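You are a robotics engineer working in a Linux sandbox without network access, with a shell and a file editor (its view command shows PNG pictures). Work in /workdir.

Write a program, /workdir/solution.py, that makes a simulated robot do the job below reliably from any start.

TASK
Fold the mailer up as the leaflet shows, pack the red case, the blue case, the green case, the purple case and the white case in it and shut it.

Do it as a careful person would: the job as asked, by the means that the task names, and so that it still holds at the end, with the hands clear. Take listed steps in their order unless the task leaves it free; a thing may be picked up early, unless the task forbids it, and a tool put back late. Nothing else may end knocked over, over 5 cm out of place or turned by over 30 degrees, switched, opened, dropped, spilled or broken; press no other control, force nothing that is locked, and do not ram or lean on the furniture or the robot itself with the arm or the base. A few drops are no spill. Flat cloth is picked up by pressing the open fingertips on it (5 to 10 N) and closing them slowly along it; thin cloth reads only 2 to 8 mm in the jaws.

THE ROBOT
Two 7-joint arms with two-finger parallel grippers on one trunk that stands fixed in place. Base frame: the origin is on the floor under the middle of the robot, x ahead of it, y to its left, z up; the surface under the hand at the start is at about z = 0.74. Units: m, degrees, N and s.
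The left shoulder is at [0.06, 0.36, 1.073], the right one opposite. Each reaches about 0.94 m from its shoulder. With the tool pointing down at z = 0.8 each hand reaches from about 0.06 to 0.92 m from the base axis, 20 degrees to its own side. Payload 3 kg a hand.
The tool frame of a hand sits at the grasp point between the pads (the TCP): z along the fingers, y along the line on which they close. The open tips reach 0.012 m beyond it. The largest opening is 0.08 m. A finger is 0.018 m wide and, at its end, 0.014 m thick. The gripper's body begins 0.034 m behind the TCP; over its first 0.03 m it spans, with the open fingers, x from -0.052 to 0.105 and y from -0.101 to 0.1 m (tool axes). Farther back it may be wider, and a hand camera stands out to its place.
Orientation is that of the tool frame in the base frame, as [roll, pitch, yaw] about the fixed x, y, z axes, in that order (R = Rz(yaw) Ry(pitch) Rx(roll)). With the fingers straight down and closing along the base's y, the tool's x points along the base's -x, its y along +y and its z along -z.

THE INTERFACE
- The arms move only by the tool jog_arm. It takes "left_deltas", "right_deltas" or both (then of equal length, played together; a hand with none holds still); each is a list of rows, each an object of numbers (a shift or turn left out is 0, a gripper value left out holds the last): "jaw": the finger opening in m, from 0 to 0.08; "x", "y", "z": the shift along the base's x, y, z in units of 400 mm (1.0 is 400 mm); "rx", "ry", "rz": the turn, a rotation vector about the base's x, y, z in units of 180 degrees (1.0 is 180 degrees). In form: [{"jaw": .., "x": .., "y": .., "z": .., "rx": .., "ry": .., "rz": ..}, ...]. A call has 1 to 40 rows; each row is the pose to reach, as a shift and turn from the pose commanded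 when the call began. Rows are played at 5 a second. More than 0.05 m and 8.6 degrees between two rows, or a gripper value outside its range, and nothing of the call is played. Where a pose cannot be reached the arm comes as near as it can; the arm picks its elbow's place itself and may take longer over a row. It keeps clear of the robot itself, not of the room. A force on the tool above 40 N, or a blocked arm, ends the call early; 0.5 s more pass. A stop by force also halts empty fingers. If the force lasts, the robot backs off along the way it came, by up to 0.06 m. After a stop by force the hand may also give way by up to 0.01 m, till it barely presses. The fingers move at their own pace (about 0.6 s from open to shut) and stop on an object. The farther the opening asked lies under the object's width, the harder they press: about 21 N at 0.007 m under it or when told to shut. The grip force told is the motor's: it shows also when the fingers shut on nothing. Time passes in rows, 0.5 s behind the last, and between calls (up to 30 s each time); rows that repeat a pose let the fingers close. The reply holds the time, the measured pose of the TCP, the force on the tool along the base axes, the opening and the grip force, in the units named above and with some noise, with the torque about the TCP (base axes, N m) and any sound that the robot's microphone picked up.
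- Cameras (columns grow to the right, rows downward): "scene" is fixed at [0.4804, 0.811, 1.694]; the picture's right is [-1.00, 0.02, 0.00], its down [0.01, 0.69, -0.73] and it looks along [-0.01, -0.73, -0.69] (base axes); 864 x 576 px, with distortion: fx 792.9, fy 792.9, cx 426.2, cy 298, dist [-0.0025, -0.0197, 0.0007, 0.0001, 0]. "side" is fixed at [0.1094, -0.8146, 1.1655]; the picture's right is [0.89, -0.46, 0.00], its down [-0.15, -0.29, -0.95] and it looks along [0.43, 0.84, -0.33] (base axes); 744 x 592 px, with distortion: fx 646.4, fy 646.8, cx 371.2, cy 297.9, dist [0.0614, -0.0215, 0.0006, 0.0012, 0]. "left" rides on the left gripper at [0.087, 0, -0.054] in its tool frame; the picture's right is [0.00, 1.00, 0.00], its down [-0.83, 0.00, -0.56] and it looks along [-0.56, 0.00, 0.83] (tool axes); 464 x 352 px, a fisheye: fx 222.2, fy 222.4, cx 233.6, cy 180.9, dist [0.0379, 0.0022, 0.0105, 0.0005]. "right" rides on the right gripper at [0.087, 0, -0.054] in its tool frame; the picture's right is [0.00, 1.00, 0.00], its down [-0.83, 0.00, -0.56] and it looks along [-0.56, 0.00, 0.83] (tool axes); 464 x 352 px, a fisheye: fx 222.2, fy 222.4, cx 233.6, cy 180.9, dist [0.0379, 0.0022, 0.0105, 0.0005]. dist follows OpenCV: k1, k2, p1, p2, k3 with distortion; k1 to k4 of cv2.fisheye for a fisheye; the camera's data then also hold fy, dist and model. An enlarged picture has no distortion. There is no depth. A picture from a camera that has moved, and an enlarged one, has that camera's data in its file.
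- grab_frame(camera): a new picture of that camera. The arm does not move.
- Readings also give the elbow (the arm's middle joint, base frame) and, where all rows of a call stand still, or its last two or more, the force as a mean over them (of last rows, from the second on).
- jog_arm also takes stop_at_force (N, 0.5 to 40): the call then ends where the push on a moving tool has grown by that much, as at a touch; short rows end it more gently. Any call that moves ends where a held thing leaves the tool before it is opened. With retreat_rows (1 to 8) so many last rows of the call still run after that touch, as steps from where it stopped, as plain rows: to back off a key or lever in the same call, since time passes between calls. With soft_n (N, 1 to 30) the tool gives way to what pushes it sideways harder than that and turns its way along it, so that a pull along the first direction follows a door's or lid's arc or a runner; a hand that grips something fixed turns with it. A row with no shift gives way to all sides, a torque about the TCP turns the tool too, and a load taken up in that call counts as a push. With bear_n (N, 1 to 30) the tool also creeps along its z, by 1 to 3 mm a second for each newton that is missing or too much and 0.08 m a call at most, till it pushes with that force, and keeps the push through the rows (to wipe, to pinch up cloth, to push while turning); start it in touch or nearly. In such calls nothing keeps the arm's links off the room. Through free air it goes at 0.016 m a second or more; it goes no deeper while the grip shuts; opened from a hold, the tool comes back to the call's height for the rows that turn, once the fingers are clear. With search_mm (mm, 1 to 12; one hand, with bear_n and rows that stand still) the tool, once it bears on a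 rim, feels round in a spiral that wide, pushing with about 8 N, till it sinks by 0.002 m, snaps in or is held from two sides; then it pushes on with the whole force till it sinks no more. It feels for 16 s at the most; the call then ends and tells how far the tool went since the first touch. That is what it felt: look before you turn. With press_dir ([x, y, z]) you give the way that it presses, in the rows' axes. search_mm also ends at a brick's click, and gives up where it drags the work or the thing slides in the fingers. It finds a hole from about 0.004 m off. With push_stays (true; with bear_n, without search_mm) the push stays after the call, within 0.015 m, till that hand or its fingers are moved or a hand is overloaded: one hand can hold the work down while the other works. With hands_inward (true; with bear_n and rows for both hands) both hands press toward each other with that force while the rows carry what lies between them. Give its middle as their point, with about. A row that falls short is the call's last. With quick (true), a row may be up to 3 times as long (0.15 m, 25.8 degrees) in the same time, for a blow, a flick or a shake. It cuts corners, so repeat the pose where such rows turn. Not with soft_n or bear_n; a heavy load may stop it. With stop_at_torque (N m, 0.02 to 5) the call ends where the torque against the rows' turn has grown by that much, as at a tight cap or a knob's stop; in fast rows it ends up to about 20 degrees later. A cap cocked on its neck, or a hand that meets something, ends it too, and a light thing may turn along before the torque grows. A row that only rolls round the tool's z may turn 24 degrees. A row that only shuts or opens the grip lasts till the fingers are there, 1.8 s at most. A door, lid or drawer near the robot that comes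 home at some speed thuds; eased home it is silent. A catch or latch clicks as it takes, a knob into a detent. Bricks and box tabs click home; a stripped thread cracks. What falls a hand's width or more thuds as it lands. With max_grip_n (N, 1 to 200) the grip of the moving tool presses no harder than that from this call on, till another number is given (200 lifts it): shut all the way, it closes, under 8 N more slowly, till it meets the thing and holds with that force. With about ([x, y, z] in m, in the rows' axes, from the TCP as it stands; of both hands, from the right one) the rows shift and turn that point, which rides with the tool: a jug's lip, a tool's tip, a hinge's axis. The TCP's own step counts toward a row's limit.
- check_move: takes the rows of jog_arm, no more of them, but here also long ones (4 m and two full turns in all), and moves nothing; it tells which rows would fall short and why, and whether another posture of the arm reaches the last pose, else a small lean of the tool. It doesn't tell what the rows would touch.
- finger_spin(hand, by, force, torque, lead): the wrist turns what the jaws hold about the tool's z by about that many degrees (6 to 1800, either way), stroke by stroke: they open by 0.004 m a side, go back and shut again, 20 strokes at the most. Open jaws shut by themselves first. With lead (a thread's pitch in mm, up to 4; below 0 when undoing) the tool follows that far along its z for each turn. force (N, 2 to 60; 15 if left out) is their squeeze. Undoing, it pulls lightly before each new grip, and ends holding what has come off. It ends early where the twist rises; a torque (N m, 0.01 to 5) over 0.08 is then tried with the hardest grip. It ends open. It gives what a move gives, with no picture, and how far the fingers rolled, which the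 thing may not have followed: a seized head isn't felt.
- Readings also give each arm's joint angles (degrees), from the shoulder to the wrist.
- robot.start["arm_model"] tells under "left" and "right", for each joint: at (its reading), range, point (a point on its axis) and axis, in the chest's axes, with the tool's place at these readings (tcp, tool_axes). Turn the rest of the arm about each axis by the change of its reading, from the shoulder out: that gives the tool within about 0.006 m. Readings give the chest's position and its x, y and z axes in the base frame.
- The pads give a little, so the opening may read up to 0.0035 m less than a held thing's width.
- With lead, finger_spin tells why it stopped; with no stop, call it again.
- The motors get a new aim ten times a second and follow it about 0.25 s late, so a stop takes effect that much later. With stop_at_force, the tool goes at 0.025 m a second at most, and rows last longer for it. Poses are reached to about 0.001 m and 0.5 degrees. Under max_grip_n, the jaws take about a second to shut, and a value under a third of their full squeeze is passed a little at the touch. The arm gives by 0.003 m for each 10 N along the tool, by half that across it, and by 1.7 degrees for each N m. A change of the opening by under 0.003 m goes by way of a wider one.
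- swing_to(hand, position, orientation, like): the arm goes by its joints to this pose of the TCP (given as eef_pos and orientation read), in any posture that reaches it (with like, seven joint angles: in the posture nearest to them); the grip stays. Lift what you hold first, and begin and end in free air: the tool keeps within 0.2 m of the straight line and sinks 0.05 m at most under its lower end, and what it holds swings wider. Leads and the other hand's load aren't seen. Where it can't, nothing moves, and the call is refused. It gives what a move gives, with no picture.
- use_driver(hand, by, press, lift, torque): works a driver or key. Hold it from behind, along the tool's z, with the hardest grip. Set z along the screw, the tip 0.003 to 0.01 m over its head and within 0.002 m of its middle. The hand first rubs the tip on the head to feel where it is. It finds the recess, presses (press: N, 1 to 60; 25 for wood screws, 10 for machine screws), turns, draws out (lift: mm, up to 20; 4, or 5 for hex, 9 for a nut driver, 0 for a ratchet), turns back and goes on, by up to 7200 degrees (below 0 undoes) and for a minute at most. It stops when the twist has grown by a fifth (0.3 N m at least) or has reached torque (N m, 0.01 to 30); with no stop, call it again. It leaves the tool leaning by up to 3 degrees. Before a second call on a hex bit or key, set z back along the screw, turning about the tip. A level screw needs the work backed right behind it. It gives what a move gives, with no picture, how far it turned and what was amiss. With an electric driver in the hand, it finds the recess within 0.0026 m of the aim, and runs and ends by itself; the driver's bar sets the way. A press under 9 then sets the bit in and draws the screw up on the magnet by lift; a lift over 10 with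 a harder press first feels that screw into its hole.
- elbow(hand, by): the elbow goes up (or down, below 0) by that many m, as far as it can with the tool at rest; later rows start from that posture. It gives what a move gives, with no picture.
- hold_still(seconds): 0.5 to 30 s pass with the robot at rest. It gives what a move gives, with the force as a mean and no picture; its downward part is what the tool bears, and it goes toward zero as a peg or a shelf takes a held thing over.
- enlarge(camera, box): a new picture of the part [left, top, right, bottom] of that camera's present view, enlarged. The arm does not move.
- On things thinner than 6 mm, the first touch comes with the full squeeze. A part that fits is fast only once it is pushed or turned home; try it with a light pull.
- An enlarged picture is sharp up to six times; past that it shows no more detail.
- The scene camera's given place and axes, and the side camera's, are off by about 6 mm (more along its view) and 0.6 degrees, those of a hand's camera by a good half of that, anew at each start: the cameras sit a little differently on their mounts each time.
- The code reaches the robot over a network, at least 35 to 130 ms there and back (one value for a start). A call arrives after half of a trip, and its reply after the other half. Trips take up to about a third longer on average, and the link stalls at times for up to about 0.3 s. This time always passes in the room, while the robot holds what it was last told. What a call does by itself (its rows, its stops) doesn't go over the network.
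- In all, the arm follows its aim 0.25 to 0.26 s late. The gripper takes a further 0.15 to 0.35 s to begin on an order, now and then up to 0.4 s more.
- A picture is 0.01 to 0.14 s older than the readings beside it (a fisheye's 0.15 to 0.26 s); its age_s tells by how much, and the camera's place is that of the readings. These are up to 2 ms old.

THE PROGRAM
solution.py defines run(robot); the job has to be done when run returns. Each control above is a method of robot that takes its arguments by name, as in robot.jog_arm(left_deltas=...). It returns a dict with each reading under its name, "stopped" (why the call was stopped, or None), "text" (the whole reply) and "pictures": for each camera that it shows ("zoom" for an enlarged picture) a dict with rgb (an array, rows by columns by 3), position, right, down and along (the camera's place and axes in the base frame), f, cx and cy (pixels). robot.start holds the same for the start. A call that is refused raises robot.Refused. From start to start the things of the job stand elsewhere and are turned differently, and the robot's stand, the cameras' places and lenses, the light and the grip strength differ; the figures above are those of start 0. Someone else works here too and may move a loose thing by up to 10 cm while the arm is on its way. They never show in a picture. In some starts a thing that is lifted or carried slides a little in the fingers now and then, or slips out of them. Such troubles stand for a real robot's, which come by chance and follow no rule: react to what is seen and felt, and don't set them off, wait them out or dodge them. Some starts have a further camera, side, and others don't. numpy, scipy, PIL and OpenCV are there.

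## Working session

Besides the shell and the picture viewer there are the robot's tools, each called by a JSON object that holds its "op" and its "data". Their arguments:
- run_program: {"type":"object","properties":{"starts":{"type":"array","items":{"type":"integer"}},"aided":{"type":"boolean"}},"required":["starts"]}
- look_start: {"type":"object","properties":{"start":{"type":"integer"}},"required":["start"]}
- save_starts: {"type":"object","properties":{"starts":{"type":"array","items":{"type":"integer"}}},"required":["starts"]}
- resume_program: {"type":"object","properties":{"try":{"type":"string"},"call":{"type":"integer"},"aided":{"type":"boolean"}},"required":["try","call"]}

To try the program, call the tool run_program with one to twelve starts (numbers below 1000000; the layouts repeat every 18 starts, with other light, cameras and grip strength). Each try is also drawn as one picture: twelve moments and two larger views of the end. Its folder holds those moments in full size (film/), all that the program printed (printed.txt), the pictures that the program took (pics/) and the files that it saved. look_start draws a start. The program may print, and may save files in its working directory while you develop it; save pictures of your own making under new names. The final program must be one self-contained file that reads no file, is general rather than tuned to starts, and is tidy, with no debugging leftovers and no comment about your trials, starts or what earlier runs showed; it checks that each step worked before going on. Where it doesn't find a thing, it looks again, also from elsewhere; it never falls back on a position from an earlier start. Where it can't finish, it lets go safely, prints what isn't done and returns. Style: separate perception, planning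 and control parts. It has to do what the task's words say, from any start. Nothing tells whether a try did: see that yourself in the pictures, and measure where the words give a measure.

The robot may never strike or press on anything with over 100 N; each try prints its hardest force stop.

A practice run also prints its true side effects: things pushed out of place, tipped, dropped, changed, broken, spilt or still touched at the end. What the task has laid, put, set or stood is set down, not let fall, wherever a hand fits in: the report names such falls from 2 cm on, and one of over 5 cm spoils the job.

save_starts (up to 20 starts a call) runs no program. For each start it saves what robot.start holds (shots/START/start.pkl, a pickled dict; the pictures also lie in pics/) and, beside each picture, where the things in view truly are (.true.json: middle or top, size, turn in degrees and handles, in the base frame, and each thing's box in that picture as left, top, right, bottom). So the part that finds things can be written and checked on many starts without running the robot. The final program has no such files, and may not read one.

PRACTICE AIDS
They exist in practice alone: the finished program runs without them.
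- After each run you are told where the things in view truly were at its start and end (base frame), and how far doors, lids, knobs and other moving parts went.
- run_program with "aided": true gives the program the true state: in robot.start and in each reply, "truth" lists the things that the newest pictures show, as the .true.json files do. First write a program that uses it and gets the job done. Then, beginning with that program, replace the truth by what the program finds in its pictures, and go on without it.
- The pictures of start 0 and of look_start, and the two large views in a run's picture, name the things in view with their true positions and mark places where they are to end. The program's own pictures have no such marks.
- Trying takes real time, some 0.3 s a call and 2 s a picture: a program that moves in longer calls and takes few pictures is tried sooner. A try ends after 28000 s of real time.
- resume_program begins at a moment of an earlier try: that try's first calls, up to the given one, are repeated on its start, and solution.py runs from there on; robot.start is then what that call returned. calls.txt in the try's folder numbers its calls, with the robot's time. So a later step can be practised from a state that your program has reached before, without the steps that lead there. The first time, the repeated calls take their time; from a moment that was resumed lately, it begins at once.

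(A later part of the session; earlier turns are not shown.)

{"op": "run_program", "data": {"starts": [133,110,64], "aided": true}}

```text
start 133: the program ran to its end; ended at 599 s after 256 calls; force stops 0; side effects: none; picture: runs/114_start133/film.png
truly, at the start (base frame, m): mailer middle [0.642, 0.082, 0.741], turned -83.0 degrees; red case middle [0.598, 0.284, 0.753], turned -169.0 degrees; mailer inside top [0.643, 0.083, 0.743], turned -83.0 degrees; blue case middle [0.788, 0.307, 0.753], turned 107.0 degrees; green case middle [0.861, 0.273, 0.753], turned 75.0 degrees; purple case middle [0.737, -0.12, 0.753], turned -52.0 degrees; white case middle [0.659, -0.12, 0.753], turned -176.0 degrees; mailer right front ear middle [0.58, -0.041, 0.741], turned to 0.0 degrees (shut 90.0, open 0.0); mailer right side middle [0.655, -0.032, 0.741], turned to 0.0 degrees (shut 90.0, open 0.0); mailer right back ear middle [0.729, -0.023, 0.741], turned to 0.0 degrees (shut 90.0, open 0.0); mailer front wall middle [0.567, 0.074, 0.741], turned to -0.0 degrees (shut 90.0, open 0.0); mailer wall top middle [0.545, 0.071, 0.741], turned to -0.0 degrees (shut 90.0, open 0.0); mailer inner wall middle [0.524, 0.068, 0.741], turned to -0.0 degrees (shut 90.0, open 0.0); mailer left front ear middle [0.553, 0.188, 0.741], turned to 0.0 degrees (shut 90.0, open 0.0); wooden cloth tray middle [0.714, -0.27, 0.76], turned -90.0 degrees; mailer left side middle [0.628, 0.197, 0.741], turned to 0.0 degrees (shut 90.0, open 0.0)
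truly, at the end (base frame, m): mailer middle [0.578, 0.089, 0.742], turned -90.0 degrees; red case middle [0.598, 0.284, 0.753], turned -169.0 degrees; mailer inside top [0.58, 0.089, 0.743], turned -90.0 degrees; blue case middle [0.788, 0.307, 0.753], turned 107.0 degrees; green case middle [0.861, 0.273, 0.753], turned 75.0 degrees; purple case middle [0.737, -0.12, 0.753], turned -52.0 degrees; white case middle [0.659, -0.12, 0.753], turned -176.0 degrees; mailer right back ear middle [0.632, 0.014, 0.76], turned to 89.8 degrees (shut 90.0, open 0.0); mailer left back ear middle [0.63, 0.164, 0.76], turned to 92.8 degrees (shut 90.0, open 0.0); mailer right lid wing middle [0.726, -0.001, 0.755], turned to 96.2 degrees (shut 90.0, open 0.0); mailer left lid wing middle [0.726, 0.18, 0.755], turned to 95.0 degrees (shut 90.0, open 0.0); mailer right side middle [0.578, -0.007, 0.76], turned to 90.3 degrees (shut 90.0, open 0.0); mailer left side middle [0.578, 0.186, 0.76], turned to 90.2 degrees (shut 90.0, open 0.0); mailer back wall middle [0.654, 0.089, 0.742], turned to -0.2 degrees (shut 90.0, open 0.0); mailer lid middle [0.724, 0.089, 0.741], turned to 0.1 degrees (shut 90.0, open 0.0); mailer left front ear middle [0.524, 0.163, 0.76], turned to 86.1 degrees (shut 90.0, open 0.0)
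truly, parts that move: mailer right front ear turns from 90 (shut) to 0 (open) degrees: 0 at the start, -65.9 to 148.4 on the way, 86.2 at the end; mailer right side turns from 90 (shut) to 0 (open) degrees: 0 at the start, 0 to 156.4 on the way, 90.3 at the end; mailer right back ear turns from 90 (shut) to 0 (open) degrees: 0 at the start, -65.9 to 155.2 on the way, 89.8 at the end; mailer front wall turns from 90 (shut) to 0 (open) degrees: -0 at the start, -0 to 91.5 on the way, 44.1 at the end; mailer wall top turns from 90 (shut) to 0 (open) degrees: -0 at the start, -0.4 to 98.7 on the way, 61.1 at the end; mailer inner wall turns from 90 (shut) to 0 (open) degrees: -0 at the start, -0.1 to 109.9 on the way, 64.4 at the end; mailer left front ear turns from 90 (shut) to 0 (open) degrees: 0 at the start, -66.7 to 149.6 on the way, 86.1 at the end; mailer left side turns from 90 (shut) to 0 (open) degrees: 0 at the start, 0 to 156.7 on the way, 90.2 at the end
Looking again: something was in the way of the fingers
Looking again: something was in the way of the fingers
Looking again: something was in the way of the fingers
Looking again: something was in the way of the fingers
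FAILED it did not work in 4 tries

start 110: the program ran to its end; ended at 666 s after 292 calls; force stops 0; side effects: none; picture: runs/114_start110/film.png
truly, at the start (base frame, m): mailer middle [0.475, 0.051, 0.741], turned -59.0 degrees; red case middle [0.431, 0.257, 0.753], turned 66.0 degrees; mailer inside top [0.477, 0.052, 0.743], turned -59.0 degrees; blue case middle [0.532, 0.301, 0.753], turned 43.0 degrees; green case middle [0.66, 0.266, 0.753], turned 142.0 degrees; purple case middle [0.492, -0.165, 0.753], turned 76.0 degrees; white case middle [0.705, -0.128, 0.753], turned -162.0 degrees; mailer right side middle [0.535, -0.048, 0.741], turned to 0.0 degrees (shut 90.0, open 0.0); mailer right front ear middle [0.469, -0.087, 0.741], turned to 0.0 degrees (shut 90.0, open 0.0); mailer right back ear middle [0.598, -0.009, 0.741], turned to 0.0 degrees (shut 90.0, open 0.0); claw ring pattern middle [0.561, 0.487, 0.766], turned -99.0 degrees; mailer left lid wing middle [0.548, 0.217, 0.741], turned to 0.0 degrees (shut 90.0, open 0.0); wooden cloth tray middle [0.564, -0.32, 0.76], turned -90.0 degrees; mailer right lid wing middle [0.656, 0.036, 0.741], turned to 0.0 degrees (shut 90.0, open 0.0); mailer front wall middle [0.411, 0.012, 0.741], turned to -0.0 degrees (shut 90.0, open 0.0); mailer left back ear middle [0.48, 0.188, 0.741], turned to 0.0 degrees (shut 90.0, open 0.0)
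truly, at the end (base frame, m): mailer middle [0.439, 0.052, 0.742], turned -89.0 degrees; red case middle [0.431, 0.257, 0.753], turned 66.0 degrees; mailer inside top [0.44, 0.052, 0.743], turned -89.0 degrees; blue case middle [0.532, 0.301, 0.753], turned 43.0 degrees; green case middle [0.66, 0.266, 0.753], turned 142.0 degrees; purple case middle [0.492, -0.165, 0.753], turned 76.0 degrees; white case middle [0.705, -0.128, 0.753], turned -162.0 degrees; mailer right lid wing middle [0.587, -0.037, 0.755], turned to 95.6 degrees (shut 90.0, open 0.0); mailer left lid wing middle [0.585, 0.144, 0.755], turned to 94.8 degrees (shut 90.0, open 0.0); mailer right back ear middle [0.49, -0.023, 0.76], turned to 96.8 degrees (shut 90.0, open 0.0); mailer left back ear middle [0.489, 0.127, 0.76], turned to 94.4 degrees (shut 90.0, open 0.0); mailer right side middle [0.439, -0.045, 0.76], turned to 90.5 degrees (shut 90.0, open 0.0); mailer left side middle [0.438, 0.148, 0.76], turned to 90.5 degrees (shut 90.0, open 0.0); mailer back wall middle [0.514, 0.053, 0.742], turned to -0.2 degrees (shut 90.0, open 0.0); mailer lid middle [0.584, 0.053, 0.742], turned to 0.2 degrees (shut 90.0, open 0.0); mailer right front ear middle [0.385, -0.022, 0.76], turned to 86.3 degrees (shut 90.0, open 0.0)
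truly, parts that move: mailer right side turns from 90 (shut) to 0 (open) degrees: 0 at the start, 0 to 156.5 on the way, 90.5 at the end; mailer right front ear turns from 90 (shut) to 0 (open) degrees: 0 at the start, -66.3 to 142.8 on the way, 86.3 at the end; mailer right back ear turns from 90 (shut) to 0 (open) degrees: 0 at the start, -66.3 to 167.9 on the way, 96.8 at the end; mailer left lid wing turns from 90 (shut) to 0 (open) degrees: 0 at the start, 0 to 158.8 on the way, 94.8 at the end; mailer right lid wing turns from 90 (shut) to 0 (open) degrees: 0 at the start, -0.1 to 160.1 on the way, 95.6 at the end; mailer front wall turns from 90 (shut) to 0 (open) degrees: -0 at the start, -0 to 91.6 on the way, 43.2 at the end; mailer left back ear turns from 90 (shut) to 0 (open) degrees: 0 at the start, -68.9 to 163.4 on the way, 94.4 at the end; mailer lid turns from 90 (shut) to 0 (open) degrees: -0 at the start, -0.1 to 0.2 on the way, 0.2 at the end
Looking again: something was in the way of the fingers
Looking again: something was in the way of the fingers
Looking again: something was in the way of the fingers
Looking again: something was in the way of the fingers
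FAILED it did not work in 4 tries

start 64: the program ran to its end; ended at 914 s after 418 calls; force stops 0; side effects: none; picture: runs/114_start64/film.png
truly, at the start (base frame, m): mailer middle [0.6, -0.054, 0.741], turned -79.0 degrees; red case middle [0.487, 0.157, 0.753], turned 23.0 degrees; mailer inside top [0.601, -0.053, 0.743], turned -79.0 degrees; blue case middle [0.717, 0.18, 0.753], turned 103.0 degrees; green case middle [0.788, 0.208, 0.753], turned -72.0 degrees; purple case middle [0.496, -0.229, 0.753], turned -119.0 degrees; white case middle [0.822, -0.175, 0.753], turned -138.0 degrees; mailer right front ear middle [0.548, -0.181, 0.741], turned to 0.0 degrees (shut 90.0, open 0.0); mailer right side middle [0.622, -0.167, 0.741], turned to 0.0 degrees (shut 90.0, open 0.0); mailer inner wall middle [0.483, -0.077, 0.741], turned to -0.0 degrees (shut 90.0, open 0.0); mailer wall top middle [0.504, -0.073, 0.741], turned to -0.0 degrees (shut 90.0, open 0.0); mailer front wall middle [0.526, -0.068, 0.741], turned to -0.0 degrees (shut 90.0, open 0.0); wooden cloth tray middle [0.614, -0.37, 0.76], turned -90.0 degrees; mailer right back ear middle [0.695, -0.152, 0.741], turned to 0.0 degrees (shut 90.0, open 0.0); claw ring pattern middle [0.611, 0.437, 0.766], turned -99.0 degrees; mailer back wall middle [0.674, -0.039, 0.741], turned to -0.0 degrees (shut 90.0, open 0.0)
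truly, at the end (base frame, m): mailer middle [0.487, -0.012, 0.741], turned -91.0 degrees; red case middle [0.468, 0.033, 0.756], turned -1.0 degrees; mailer inside top [0.489, -0.013, 0.743], turned -91.0 degrees; blue case middle [0.514, 0.033, 0.756], turned 89.0 degrees; green case middle [0.513, -0.059, 0.756], turned -2.0 degrees; purple case middle [0.467, -0.058, 0.756], turned -92.0 degrees; white case middle [0.492, -0.011, 0.756], turned -91.0 degrees; wooden cloth tray middle [0.614, -0.37, 0.76], turned -90.0 degrees; claw ring pattern middle [0.611, 0.437, 0.766], turned -99.0 degrees; mailer right side middle [0.485, -0.108, 0.76], turned to 91.7 degrees (shut 90.0, open 0.0); mailer right lid wing middle [0.491, -0.104, 0.763], turned to 94.1 degrees (shut 90.0, open 0.0); claw ring pattern middle [0.611, 0.479, 0.766], turned -87.0 degrees; mailer left side middle [0.489, 0.083, 0.76], turned to 91.7 degrees (shut 90.0, open 0.0); mailer left lid wing middle [0.495, 0.078, 0.763], turned to 96.0 degrees (shut 90.0, open 0.0); mailer right back ear middle [0.538, -0.088, 0.759], turned to 91.7 degrees (shut 90.0, open 0.0); mailer right front ear middle [0.432, -0.085, 0.759], turned to 89.5 degrees (shut 90.0, open 0.0)
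truly, parts that move: mailer right front ear turns from 90 (shut) to 0 (open) degrees: 0 at the start, -64.9 to 151.4 on the way, 89.5 at the end; mailer right side turns from 90 (shut) to 0 (open) degrees: 0 at the start, 0 to 156.1 on the way, 91.7 at the end; mailer inner wall turns from 90 (shut) to 0 (open) degrees: -0 at the start, -0 to 107.6 on the way, 97.4 at the end; mailer wall top turns from 90 (shut) to 0 (open) degrees: -0 at the start, -0 to 99.4 on the way, 81.4 at the end; mailer front wall turns from 90 (shut) to 0 (open) degrees: -0 at the start, -0 to 91.7 on the way, 89.2 at the end; mailer right back ear turns from 90 (shut) to 0 (open) degrees: 0 at the start, -64.8 to 166.4 on the way, 91.7 at the end; mailer back wall turns from 90 (shut) to 0 (open) degrees: -0 at the start, -4.6 to 91 on the way, 86.3 at the end; mailer left side turns from 90 (shut) to 0 (open) degrees: 0 at the start, 0 to 157.1 on the way, 91.7 at the end
```

```bash
cd /workdir; for d in runs/114*; do echo == $d; grep -E '^####|PRINT|TRUE|FIT.*fw=|passed' $d/log.txt | sed -E 's/^#### ([0-9]).*/#\1/; s/ *PRINT//' | cut -c1-170 | tr '\n' ';'; echo; done
```

```text
== runs/114_start110
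#0;#1;#2; slide 1; off [ 0.4  1.8 -0.2];#3; slide 2; off [  0.4 -24.2  -0.2]; slide 3; off [5.3 2.8 2.9]; slide 4; off [-0.3  1.9  0.2];#4; slide 5; off [-0.7  1.3  0.2];  FIT 2v matched 0.97 cpu 0.9 err [ 0.5 -0.2 -0.2] fw=89/90 wt=80/70 iw=97/107;  FIT 2v matched 0.99 cpu 0.9 err [ 0.4 -0.3 -0.2] fw=89/89 wt=80/71 iw=97/106;#5; slide 6; off [0.1 0.6 0.1]; slide 7;  FIT 2v matched 0.79 cpu 0.2 err [ 0.1 -0.2  0.4] fw=87/53 wt=80/57 iw=97/62; off [1.1 1.8 0.4];  FIT 2v matched 0.80 cpu 0.7 err [ 0.4 -0.4  0.1] fw=86/53 wt=80/57 iw=97/62 w-=99/95;#6; slide 8; off [  2.4 -24.4   0.1]; Looking again: something was in the way of the fingers;  FIT 2v matched 0.80 cpu 0.7 err [ 0.3 -0.4  0.1] fw=86/51 wt=80/61 iw=97/61 w+=102/96 f=3/0; slide 9; off [2.3 1.6 0.1]; Looking again: something was in the way of the fingers;  FIT 2v matched 0.83 cpu 0.3 err [-0.  -0.4  0.3] fw=86/48 wt=80/63 iw=97/61 w+=103/96 f=2/0; slide 10; off [  3.  -24.4   0.3]; Looking again: something was in the way of the fingers;  FIT 2v matched 0.82 cpu 0.3 err [-0.3 -0.4 -0.6] fw=86/46 wt=80/62 iw=97/63 w+=102/96 f=4/0; slide 11; off [3.7 1.6 0.4]; Looking again: something was in the way of the fingers;  FIT 2v matched 0.81 cpu 0.3 err [-0.4 -0.6 -0.6] fw=86/43 wt=80/62 iw=97/65 w+=102/96 f=3/0;#### FAILED it did not work in 4 tries; FAILED it did not work in 4 tries;  TRUE clicks 0 fw=43 wt=62 iw=65 bw=-0 l=0 f=0 s+=90 fe+=86 be+=97 w+=96 s-=90 fe-=87 be-=94 w-=95 | r[-205.   -4.   13.]t0 b[-247.   97.   13.]t0 g[-210.  225.   13.]t0;
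== runs/114_start133
#0;#1;#2; slide 1; off [-0.4  2.8  0. ];#3; slide 2; off [ -0.4 -23.2   0. ]; slide 3; off [2.1 2.9 1.3];#4; slide 4; off [0.8 2.5 0.1];  FIT 2v matched 0.98 cpu 0.9 err [ 0.3  1.1 -0.3] fw=90/90 wt=79/70 iw=97/108;  FIT 2v matched 0.98 cpu 0.9 err [ 0.6  0.7 -0.3] fw=90/90 wt=80/71 iw=97/107;#5; slide 5;  FIT 2v matched 0.80 cpu 0.1 err [ 0.7  0.2 -0. ] fw=89/53 wt=80/56 iw=97/62; off [-1.3  2.2 -0. ];  FIT 2v matched 0.80 cpu 0.6 err [1.1 0.6 0.4] fw=89/53 wt=80/56 iw=97/62 w+=101/96; slide 6; off [  1.1 -23.4   0.4];  FIT 2v matched 0.80 cpu 0.6 err [-0.1  0.9 -0.2] fw=88/53 wt=80/56 iw=97/62 w-=101/95;#6; slide 7; off [ 2.9  3.9 -0.2]; Looking again: something was in the way of the fingers;  FIT 2v matched 0.82 cpu 0.3 err [ 0.6  1.3 -0.1] fw=88/49 wt=80/62 iw=97/61 w+=102/96 w-=102/95 f=2/0; slide 8; off [  3.6 -21.7  -0.1]; Looking again: something was in the way of the fingers;  FIT 2v matched 0.82 cpu 0.3 err [ 0.8  1.3 -0.1] fw=88/48 wt=80/61 iw=97/63 w-=102/95 f=2/0; slide 9; off [ 3.8  4.3 -0.1]; Looking again: something was in the way of the fingers;  FIT 2v matched 0.81 cpu 0.3 err [0.1 0.6 0. ] fw=88/45 wt=80/61 iw=97/64 w-=102/95 f=1/0; slide 10; off [  4.1 -21.4   0. ]; Looking again: something was in the way of the fingers;  FIT 2v matched 0.81 cpu 0.3 err [ 0.8  1.1 -0. ] fw=88/44 wt=80/61 iw=97/64 w-=102/95 f=2/0;#### FAILED it did not work in 4 tries; FAILED it did not work in 4 tries;  TRUE clicks 0 fw=44 wt=61 iw=64 bw=-0 l=0 f=0 s+=90 fe+=86 be+=90 w+=96 s-=90 fe-=86 be-=93 w-=95 | r[-195.   20.   13.]t0 b[-218.  210.   13.]t0 g[-184.  283.   13.]t0;
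== runs/114_start64
#0;#1;#2; slide 1; off [-0.4 -0.4 -0.3];#3; slide 2; off [ 1.5 -1.3 -0.4]; slide 3; off [-0.4  2.   0. ]; slide 4; off [  0.6 -23.9   0.1];#4; slide 5; off [1.2 3.3 0. ];  FIT 2v matched 0.98 cpu 0.9 err [-0.2 -0.6 -0.4] fw=89/89 wt=80/78 iw=97/101;  FIT 2v matched 0.98 cpu 0.9 err [-0.3 -0.3 -0.3] s-=98/92 fw=89/89 wt=81/82 iw=97/97;#5; slide 6; off [  1.7 -23.3  -0.3]; slide 7; off [2.8 1.7 0.2];#6; slide 8; off [  5.1 -23.8  -0.2]; slide 9; off [ 5.   2.2 -0.5]; slide 10; off [  3.7 -24.4  -0.9];#7;#8; slide 11; off [ 3.5  1.6 -1. ];#9;#### END 418 914 s;  TRUE clicks 2 fw=89 wt=81 iw=97 bw=86 l=96 f=83 s+=92 fe+=90 be+=92 w+=94 s-=92 fe-=90 be-=89 w-=96 | r[-45. -20.  16.]t0 b[-45.  26.  16.]t0 g[47. 27. 16.]t0 p[ 46. -1;
```

```bash
cd /workdir; ls; cat mk; wc -l src/*; cat src/e_job*
```

```text
dev
lg
log.txt
mk
pics
runs
shots
show
solution.py
src
src_073
start0
v
x
#!/usr/bin/env python3
"""mk final | mk dev [last] | mk dev last run first [extra.py]"""
import sys,glob,pickle,zlib,base64
src=''.join(open(f).read() for f in sorted(glob.glob('/workdir/src/[a-e]_*.py')))
a=sys.argv[1:]; extra=''.join(open(x).read() for x in a if x.endswith('.py')); a=[x for x in a if not x.endswith('.py')]
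if a[0]=='dev':
    last=int(a[1]) if len(a)>1 else 8; first=0; st=None
    if len(a)>2:
        d=glob.glob('/workdir/runs/'+a[2]+'*')[0]; first=int(a[3]); S=pickle.load(open(d+'/states.pkl','rb'))[first]
        st=base64.b64encode(zlib.compress(pickle.dumps(S))).decode(); print('resume',d,'call',S['n'])
    src+=open('/workdir/dev/debug.py').read()+f'FIRST,LAST,STATE={first},{last},{st!r}\n'+extra
compile(src,'solution.py','exec'); open('/workdir/solution.py','w').write(src)
   174 src/a_geom.py
   521 src/b_see.py
   478 src/c_plan.py
   584 src/d_ctrl.py
   443 src/e_job.py
  2200 total


# ======================================================================================================================
# The job
# ======================================================================================================================

class Unfinished(Exception):
    """The job cannot be taken further."""


class Job:
    def __init__(self, robot):
        self.arms = Arms(robot)
        self.mailer = self.table = self.station = None
        self.cases = {}
        self.packed = {}        # places in the mailer frame
        self.failed_grips = []

    def stages(self):
        return [('finding the mailer and the cases', self.survey),
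                ('folding up the sides', self.fold_sides),
                ('bringing the mailer to the edge of the table', self.go_to_station),
                ('folding in the ears', self.fold_ears),
                ('folding and latching the front wall', self.fold_front),
                ('folding the wings', self.fold_wings),
                ('folding the flap and the back wall', self.fold_back),
                ('packing the cases', self.pack),
                ('shutting the lid', self.shut),
                ('taking the hands clear', self.withdraw)]

    # ---- Looking ----

    def views(self, middle, spread, height, inward=False, lean=0.0):
        """Pictures from both hands, held on either side of a place."""
        with suppress(Hitch):
            self.arms.travel({hand: Pose(vec(middle[0], middle[1] + side * spread, height), tool(90 * side if inward else 180, lean), 80)
                              for hand, side in (('left', 1), ('right', -1))})
        views = [self.arms.view(hand) for hand in SHOULDER]
        self.arms.raise_elbows()
        return views

    def wide_views(self, x=580):
        return self.views((x, 0), 150, 330, lean=-12)

    def near_views(self, focus=PIVOT):
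        return self.views(placed(focus, self.mailer.pose), 130, TRAVEL_HEIGHT, inward=True)

    def low_views(self):
        return self.views(placed(PIVOT, self.mailer.pose) - (60, 0), 130, 150)

    def close_view(self, place):
        hand = min(SHOULDER, key=lambda hand: stretch(hand, place))
        with suppress(Hitch):
            self.arms.travel({hand: Pose(vec(*place, TRAVEL_HEIGHT), tool(180), 80)})
        return self.arms.view(hand)

    def survey(self):
        for x in 580, 480, 680:
            views = self.wide_views(x)
            fit = fit_mailer(views, search_mailer(views, Mailer(vec(600, 0, 0)), range(-180, 180, 6)))
            self.mailer = fit.mailer
            if fit.matched > 0.3:
                views += self.low_views() + self.near_views()
                fit = fit_mailer(views, self.mailer, calibrate=True)
                self.mailer, self.arms.mounts = fit.mailer, fit.mounts
                self.cases = find_cases(views, CASES, *WORKSPACE)
                self.table = map_table(views, self.mailer, self.cases.values())
                if fit.matched > 0.75 and self.table:
                    break
        else:
            raise Unfinished('the mailer or the edge of the table was not found')
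        for name in CASES:
            if name not in self.cases:
                self.search_case(name)
        self.station = choose_station(self.table, self.mailer)

    def look(self, *unsure):
        """Measures where the mailer and the loose cases are now, and the folds that have just been worked on."""
        views = []
        focus = vec(0, np.clip(PANELS[unsure[0]].hinge[1], -40, 100)) if {'front wall', 'flap'} & set(unsure) else PIVOT
        for vantage, turn in (partial(self.near_views, focus), 30), (self.low_views, 30), (self.wide_views, 180):
            views += vantage()
            fit = refit_mailer(views, self.mailer, unsure, turn)
            if fit.matched > 0.6:
                self.mailer = fit.mailer
                self.track_cases(views)
                return
        raise Unfinished('the mailer could not be made out')

    def track_cases(self, views):
        """Follows the upright cases from where they were. A packed one counts as such till it is seen outside."""
        for name, case in self.cases.items() if self.gape() > 60 else ():
            place = placed(self.packed[name], self.mailer.pose) if name in self.packed else case.pose[:2]
            seen = not case.tumbled and self.find_case(views, name, place, 110)
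            if seen and self.packed.pop(name, None) is not None and self.mailer.holds(seen.pose):
                self.packed[name] = self.mailer.local(seen.pose)

    def find_case(self, views, name, place, reach):
        """Notes where a case is, if it shows within reach of a place."""
        case = find_cases(views, [name], place, reach).get(name)
        if case and self.mailer.holds(case.pose):
            case = find_cases(views, [name], case.pose[:2], 15, CASE_HEIGHT + CARD).get(name, case)
        if case:
            self.cases[name] = case
        return case

    def find_fallen(self, name, place):
        """Notes how a case lies that may have tumbled near a place. It counts as upright only if its ring shows on top."""
        middle = np.clip(place[:2], (430, -200), (720, 200))
        views = self.views(middle, 130, TRAVEL_HEIGHT, inward=True) + self.views(middle - (40, 0), 130, TRAVEL_HEIGHT)
        case = fit_block(views, self.mailer, name, self.table.places_near(place[:2], 130))
        if case and not (case.lies_flat() and self.find_case(views, name, case.pose[:2], 10)):
            self.cases[name] = case
        return case

    def search_case(self, name):
        """Looks all over the table for a case that is not where it was thought to be, then closely at what resembles it."""
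        middle, views = placed(PIVOT, self.mailer.pose), []
        for vantage in [self.near_views, self.wide_views] + [partial(self.views, (x, middle[1]), 210, 200) for x in (700, 560, 430)]:
            views += vantage()
            if self.find_case(views[-2:], name, *WORKSPACE):
                return
        for place in likely_places(views, [name], *WORKSPACE)[name]:
            if self.find_case([self.close_view(place)], name, place, 60):
                return
        if not (name in self.cases and self.find_fallen(name, self.cases[name].pose)):
            raise Unfinished(f'the {name} case was not found')

    # ---- Trying ----

    def hands(self, side=None):
        """The hand on a side of the mailer and the other one, in a frame in which that side is +x."""
        side = side or lead_side(self.station)
        frame = Frame(self.mailer.pose, side)
        return [Hand(self.arms, hand_at(self.mailer.pose, s), frame) for s in (side, -side)]

    def make_way(self, hand, poses):
        if goals := self.arms.way_for(hand, poses):
            self.arms.move({other: [self.arms.aims[other].at_height(200), goal] for other, goal in goals.items()})

    def let_go(self):
        """Opens fingers that hold card, and lifts the working hand off while the mailer is still held down."""
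        for name in SHOULDER:
            hand = Hand(self.arms, name)
            with suppress(Hitch):
                if self.arms.readings[f'{name}_grasp_force'] > 5 and hand.opening > 0.8:
                    hand.grip(hand.opening + 18)
                if self.arms.pin and self.arms.pin.hand != name:
                    hand.go(hand.aim.at_height(max(hand.aim.at[2], 110)), step=15)

    def attempt(self, action, expected, done, tries=4, stationed=True):
        """Repeats an action, which should leave the folds as expected, till a look shows that it is done.

        The mailer creeps under the work, so one that belongs at its station is brought back there first."""
        for _ in range(tries):
            if done():
                return
            if stationed and strayed(self.mailer.pose, self.station) and sides_free(self.mailer):
                self.go_to_station()
            self.make_room()
            try:
                action()
            except Hitch as hitch:
                print(f'Looking again: {hitch}')
            self.let_go()
            self.mailer = self.mailer.moved(folds=expected)
            self.look(*expected)
        if not done():
            raise Unfinished(f'it did not work in {tries} tries')

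    def fold(self, name):
        return self.mailer.folds.get(name, 0)

    # ---- Folding ----

    def fold_sides(self):
        for side in 1, -1:
            name = f'side{side:+}'

            def action():
                lead, helper = self.hands(side)
                helper.pin_card(0, 28)
                fold_panel(lead, 96.5, 0, 37.5, self.fold(name), 160, 12)

            folds = {name: 93, f'front ear{side:+}': -36, f'back ear{side:+}': -36}
            self.attempt(action, folds, lambda: self.fold(name) > 76, 6, stationed=False)

    def fold_ears(self):
        for side in 1, -1:
            ears = {f'front ear{side:+}': -1, f'back ear{side:+}': 1}

            def action():
                lead, helper = self.hands(side)
                helper.pin_card(0, 24, 44)
                for name, end in ears.items():
                    if self.fold(name) < 83:
                        fold_ear(lead, end)
                right_side(lead)

            self.attempt(action, dict.fromkeys(ears, 87), lambda: min(map(self.fold, ears)) >= 83, 6)

    def at_station(self):
        off = self.mailer.pose - self.station
        return abs(off[:2] @ heading(self.table.edge[2])) < 6 and np.hypot(*off[:2]) < 25 and abs(wrap(off[2])) < 5

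    def go_to_station(self):
        def action():
            slide = plan_slide(self.mailer.pose, self.station)
            self.make_way(slide.hand, [Frame(pose).to_table(slide.grip) for pose in [self.mailer.pose, *slide.poses[::-4][::-1]]])
            slide_mailer(self.arms, self.mailer, slide)
            self.mailer = self.mailer.moved(self.station)

        self.attempt(action, {}, self.at_station, stationed=False)

    def fold_front(self):
        side = -lead_side(self.station)         # the nearer arm would be cramped at the table's edge
        folds, clicks = dict(zip(FRONT, (90, 82, 97))), self.arms.clicks

        def latched():
            return self.arms.clicks >= clicks + 2

        def action():
            lead, helper = self.hands(side)
            helper.pin_card(85, 23, 80)
            wall, top, inner = map(self.fold, folds)
            if creased := top + inner > 70:
                raise_creased_front(lead, wall)
            else:
                raise_front(lead, wall, top, inner)
            helper.hold_down(13)
            press_inner_wall(lead, creased)
            squeeze_front(lead, creased)
            helper.go(helper.aim.at_height(70), Pose(vec(-170, 60, TRAVEL_HEIGHT), tool(180)))
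            latch_front(lead, latched)

        self.attempt(action, folds, lambda: self.fold('front wall') > 80, 7)
        if not latched():
            with suppress(Hitch):
                press_tabs(self.hands(side)[0])
            self.look(*folds)

    def fold_wings(self):
        for side in 1, -1:
            name = f'wing{side:+}'

            def action():
                lead, helper = self.hands(side)
                helper.pin_card(155, 28, 40)
                fold_panel(lead, 91.8, 155, 30, self.fold(name), 158, 10)

            self.attempt(action, {name: 95}, lambda: self.fold(name) > 80, 6)

    def fold_back(self):
        def flap():
            lead, helper = self.hands()
            hold_front_wall(helper, 4.5)
            crease_flap(lead)
            tip_mailer(helper, 0)

        def back_wall():
            lead, helper = self.hands()
            hold_front_wall(helper, 4.5)
            raise_back_wall(lead, helper)

        self.attempt(flap, {'flap': 65}, lambda: self.fold('flap') > 45)
        self.attempt(back_wall, {'back wall': 24}, lambda: self.fold('back wall') > 14)

    def gape(self):
        return 180 - self.fold('back wall') - self.fold('lid')

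    def shut(self):
        def action():
            lead, helper = self.hands()
            if self.gape() < 18:
                press_lid(lead)
            else:
                shut_lid(lead, helper, self.fold('back wall'), self.fold('lid'), max(0, 80 - self.table.depth(self.mailer.pose[:2])))

        self.attempt(action, {'back wall': 90, 'lid': 90}, lambda: self.gape() < 7, 6)
        if len(self.packed) < len(CASES):
            raise Unfinished('a case came out of the mailer again')

    def withdraw(self):
        with suppress(Hitch):
            self.arms.travel({hand: Pose(vec(500, 300 * side, 300), tool(180), 80) for hand, side in (('left', 1), ('right', -1))})

    # ---- Moving cases ----

    def reserved(self):
        """Distance of each cell of the table from the room that the folding still needs."""
        if self.at_station():
            polygons = [placed(STATION_ROOM, self.mailer.pose)]
        else:
            narrow = self.mailer.moved(folds={'side+1': 90, 'side-1': 90})
            polygons = [placed(STATION_ROOM, self.station)] + plan_slide(self.mailer.pose, self.station).swept(narrow)
        if min(self.fold('side+1'), self.fold('side-1')) <= 76:
            polygons += [placed(SIDES_ROOM, self.mailer.pose)]
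        if self.fold('front wall') < 20:
            polygons += [placed(EARS_ROOM, pose) for pose in (self.mailer.pose, self.station)]
        return clearance(self.table.grid, self.table.grid.mask(polygons))

    def obstacles(self, name):
        return Obstacles(self.table, self.mailer, [case for case in self.cases.values() if case.name != name], self.failed_grips)

    def make_room(self):
        """Moves loose cases out of the way of the folding."""
        for _ in range(12):
            reserved = self.reserved()
            in_the_way = [name for name, case in self.cases.items()
                          if name not in self.packed and self.table.grid.value(reserved, case.outline()).min() < 4]
            if not in_the_way:
                return
            name = min(in_the_way, key=lambda name: choose_grasp(self.cases[name], self.obstacles(name))[1])
            try:
                self.park(name, reserved)
            except Hitch as hitch:
                print(f'Looking again: {hitch}')
                self.look()
        raise Unfinished('the cases could not be moved out of the way')

    def hover(self, hand, pose, jaw=52):
        self.arms.travel({hand: pose.shifted(z=58).opened(jaw)})

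    def free_case(self, name, grasp):
        """Drags a case in the mailer away from what hems it in."""
        case = self.cases[name]
        top = fingertip((*case.pose[:2], case.top()), tool(grasp.azimuth), (0, 0), 0)
        drag_case(Hand(self.arms, grasp.hand), top, choose_drag(case, grasp.hand, self.obstacles(name)))
        self.look()
        self.find_fallen(name, case.pose)

    def approach(self, name):
        """Brings a hand over a case, as its own camera then sees it. Returns the grasp."""
        for _ in range(6):
            case, obstacles = self.cases[name], self.obstacles(name)
            grasp = choose_grasp(case, obstacles)[0]
            if self.mailer.holds(case.pose) and obstacles.jam(case, grasp) > 0.5:
                self.free_case(name, grasp)
                continue
            self.hover(grasp.hand, grasp.pose(case.pose, case.height), grasp.jaw)
            if case.tumbled:
                return grasp
            if hidden := not self.find_case([self.arms.view(grasp.hand)], name, case.pose[:2], 110):
                self.search_case(name)
            seen = self.cases[name]
            if seen.tumbled:
                raise Hitch(f'the {name} case has tumbled')
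            turn = wrap(seen.pose[2] - grasp.azimuth, 90)
            if np.linalg.norm(seen.pose[:2] - case.pose[:2]) < 10 and abs(turn) < 10:
                if hidden:
                    self.hover(grasp.hand, grasp.pose(case.pose, case.height), grasp.jaw)
                return replace(grasp, azimuth=grasp.azimuth + turn)
        raise Hitch(f'the {name} case could not be got at')

    def carry(self, name, hand, start, way, goal):
        """Moves a case with a hand that is over it, and notes where it is afterward."""
        case = self.cases[name]
        self.make_way(hand, [*way, goal])
        try:
            move_case(Hand(self.arms, hand), start, way, goal)
        except Hitch:
            self.failed_grips.append(vec(*case.pose[:2], bearing(start.axes[:, 0])))
            self.find_fallen(name, self.arms.aims[hand].at)
            raise
        self.cases[name] = Case(name, vec(*goal.at[:2], bearing(goal.axes[:, 0])))
        if case.tumbled:
            self.find_fallen(name, goal.at)

    def set_down(self, name, grasp, place, azimuth, through=()):
        """Takes a case to a place on the table or in the mailer, by way of some others."""
        case = self.cases[name]
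        inside, height = self.mailer.holds(place), case.extent()[2]
        way = [grasp.pose(point, height + LIFT) for point in through]
        goal = replace(grasp, azimuth=azimuth, lean=0 if inside else grasp.lean).pose(place, height + CARD * inside)
        self.carry(name, grasp.hand, grasp.pose(case.pose, case.height), way, goal)

    def park(self, name, reserved):
        grasp = self.approach(name)
        parking = choose_parking(self.table, self.cases[name], grasp.hand, self.obstacles(name), reserved)
        if parking is None:
            raise Unfinished(f'there is no room to put the {name} case aside')
        self.set_down(name, grasp, parking[0], grasp.azimuth if grasp.lean else parking[1])

    def right_case(self, name):
        """Takes a tumbled case beside the mailer and rolls it over there, always the same way, till its ring is on top."""
        grasp = self.approach(name)
        case, azimuth = self.cases[name], self.mailer.pose[2] - 90
        hand, place = choose_rolling_place(self.mailer, self.obstacles(name))
        crosswise = case.tipped() and abs(wrap(grasp.azimuth - case.pose[2], 180)) > 45
        self.set_down(name, grasp, place, azimuth - 90 * crosswise * np.sign(SHOULDER[grasp.hand][1]),
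                      way_round_lid(self.mailer, case.pose, grasp.hand))
        for rolls in range(7):
            case = self.cases[name]
            if not case.tumbled or rolls > 4 and case.lies_flat():
                return
            start, goal = plan_roll(hand, case, place, azimuth)
            self.hover(hand, start)
            self.carry(name, hand, start, [], goal)
        raise Hitch(f'the {name} case would not roll over')

    def pack(self):
        """A tumbled case is left till last, when there is room to right it."""
        for _ in range(4 * len(CASES)):
            self.packed = {name: place for name, place in self.packed.items() if not fouls_lid(self.mailer, self.cases[name])}
            self.make_room()
            loose = [name for name in CASES if name not in self.packed]
            if not loose:
                return
            try:
                self.pack_case(min(loose, key=lambda name: self.cases[name].tumbled))
            except Hitch as hitch:
                print(f'Looking again: {hitch}')
                self.look()
        raise Unfinished('the cases could not all be packed')

    def pack_case(self, name):
        if choose_grasp(self.cases[name], self.obstacles(name))[0].lean > 2:
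            self.park(name, self.reserved())
        if self.cases[name].tumbled:
            self.right_case(name)
        grasp = self.approach(name)
        place, pose = self.cases[name].pose, self.mailer.pose
        slot = choose_slot(self.packed.values(), self.mailer.local(place))
        azimuth = pose[2] - 90 if abs(slot[0]) > 20 else pose[2] + 180 * (grasp.hand != hand_at(pose, 1))
        self.set_down(name, grasp, placed(slot, pose), azimuth, way_round_lid(self.mailer, place, grasp.hand))
        self.look()
        if not self.cases[name].merit:
            self.find_fallen(name, self.cases[name].pose)
        if lies_packed(self.mailer, self.cases[name]):
            self.packed[name] = self.mailer.local(self.cases[name].pose)


def run(robot):
    job = Job(robot)
    stages = job.stages()
    for number, (_, stage) in enumerate(stages):
        try:
            stage()
        except (Unfinished, Hitch) as trouble:
            job.let_go()
            print(f'Stopped, since {trouble}. Not done: ' + '; '.join(name for name, _ in stages[number:]) + '.')
            return
    print('The mailer is folded, packed and shut.')
```

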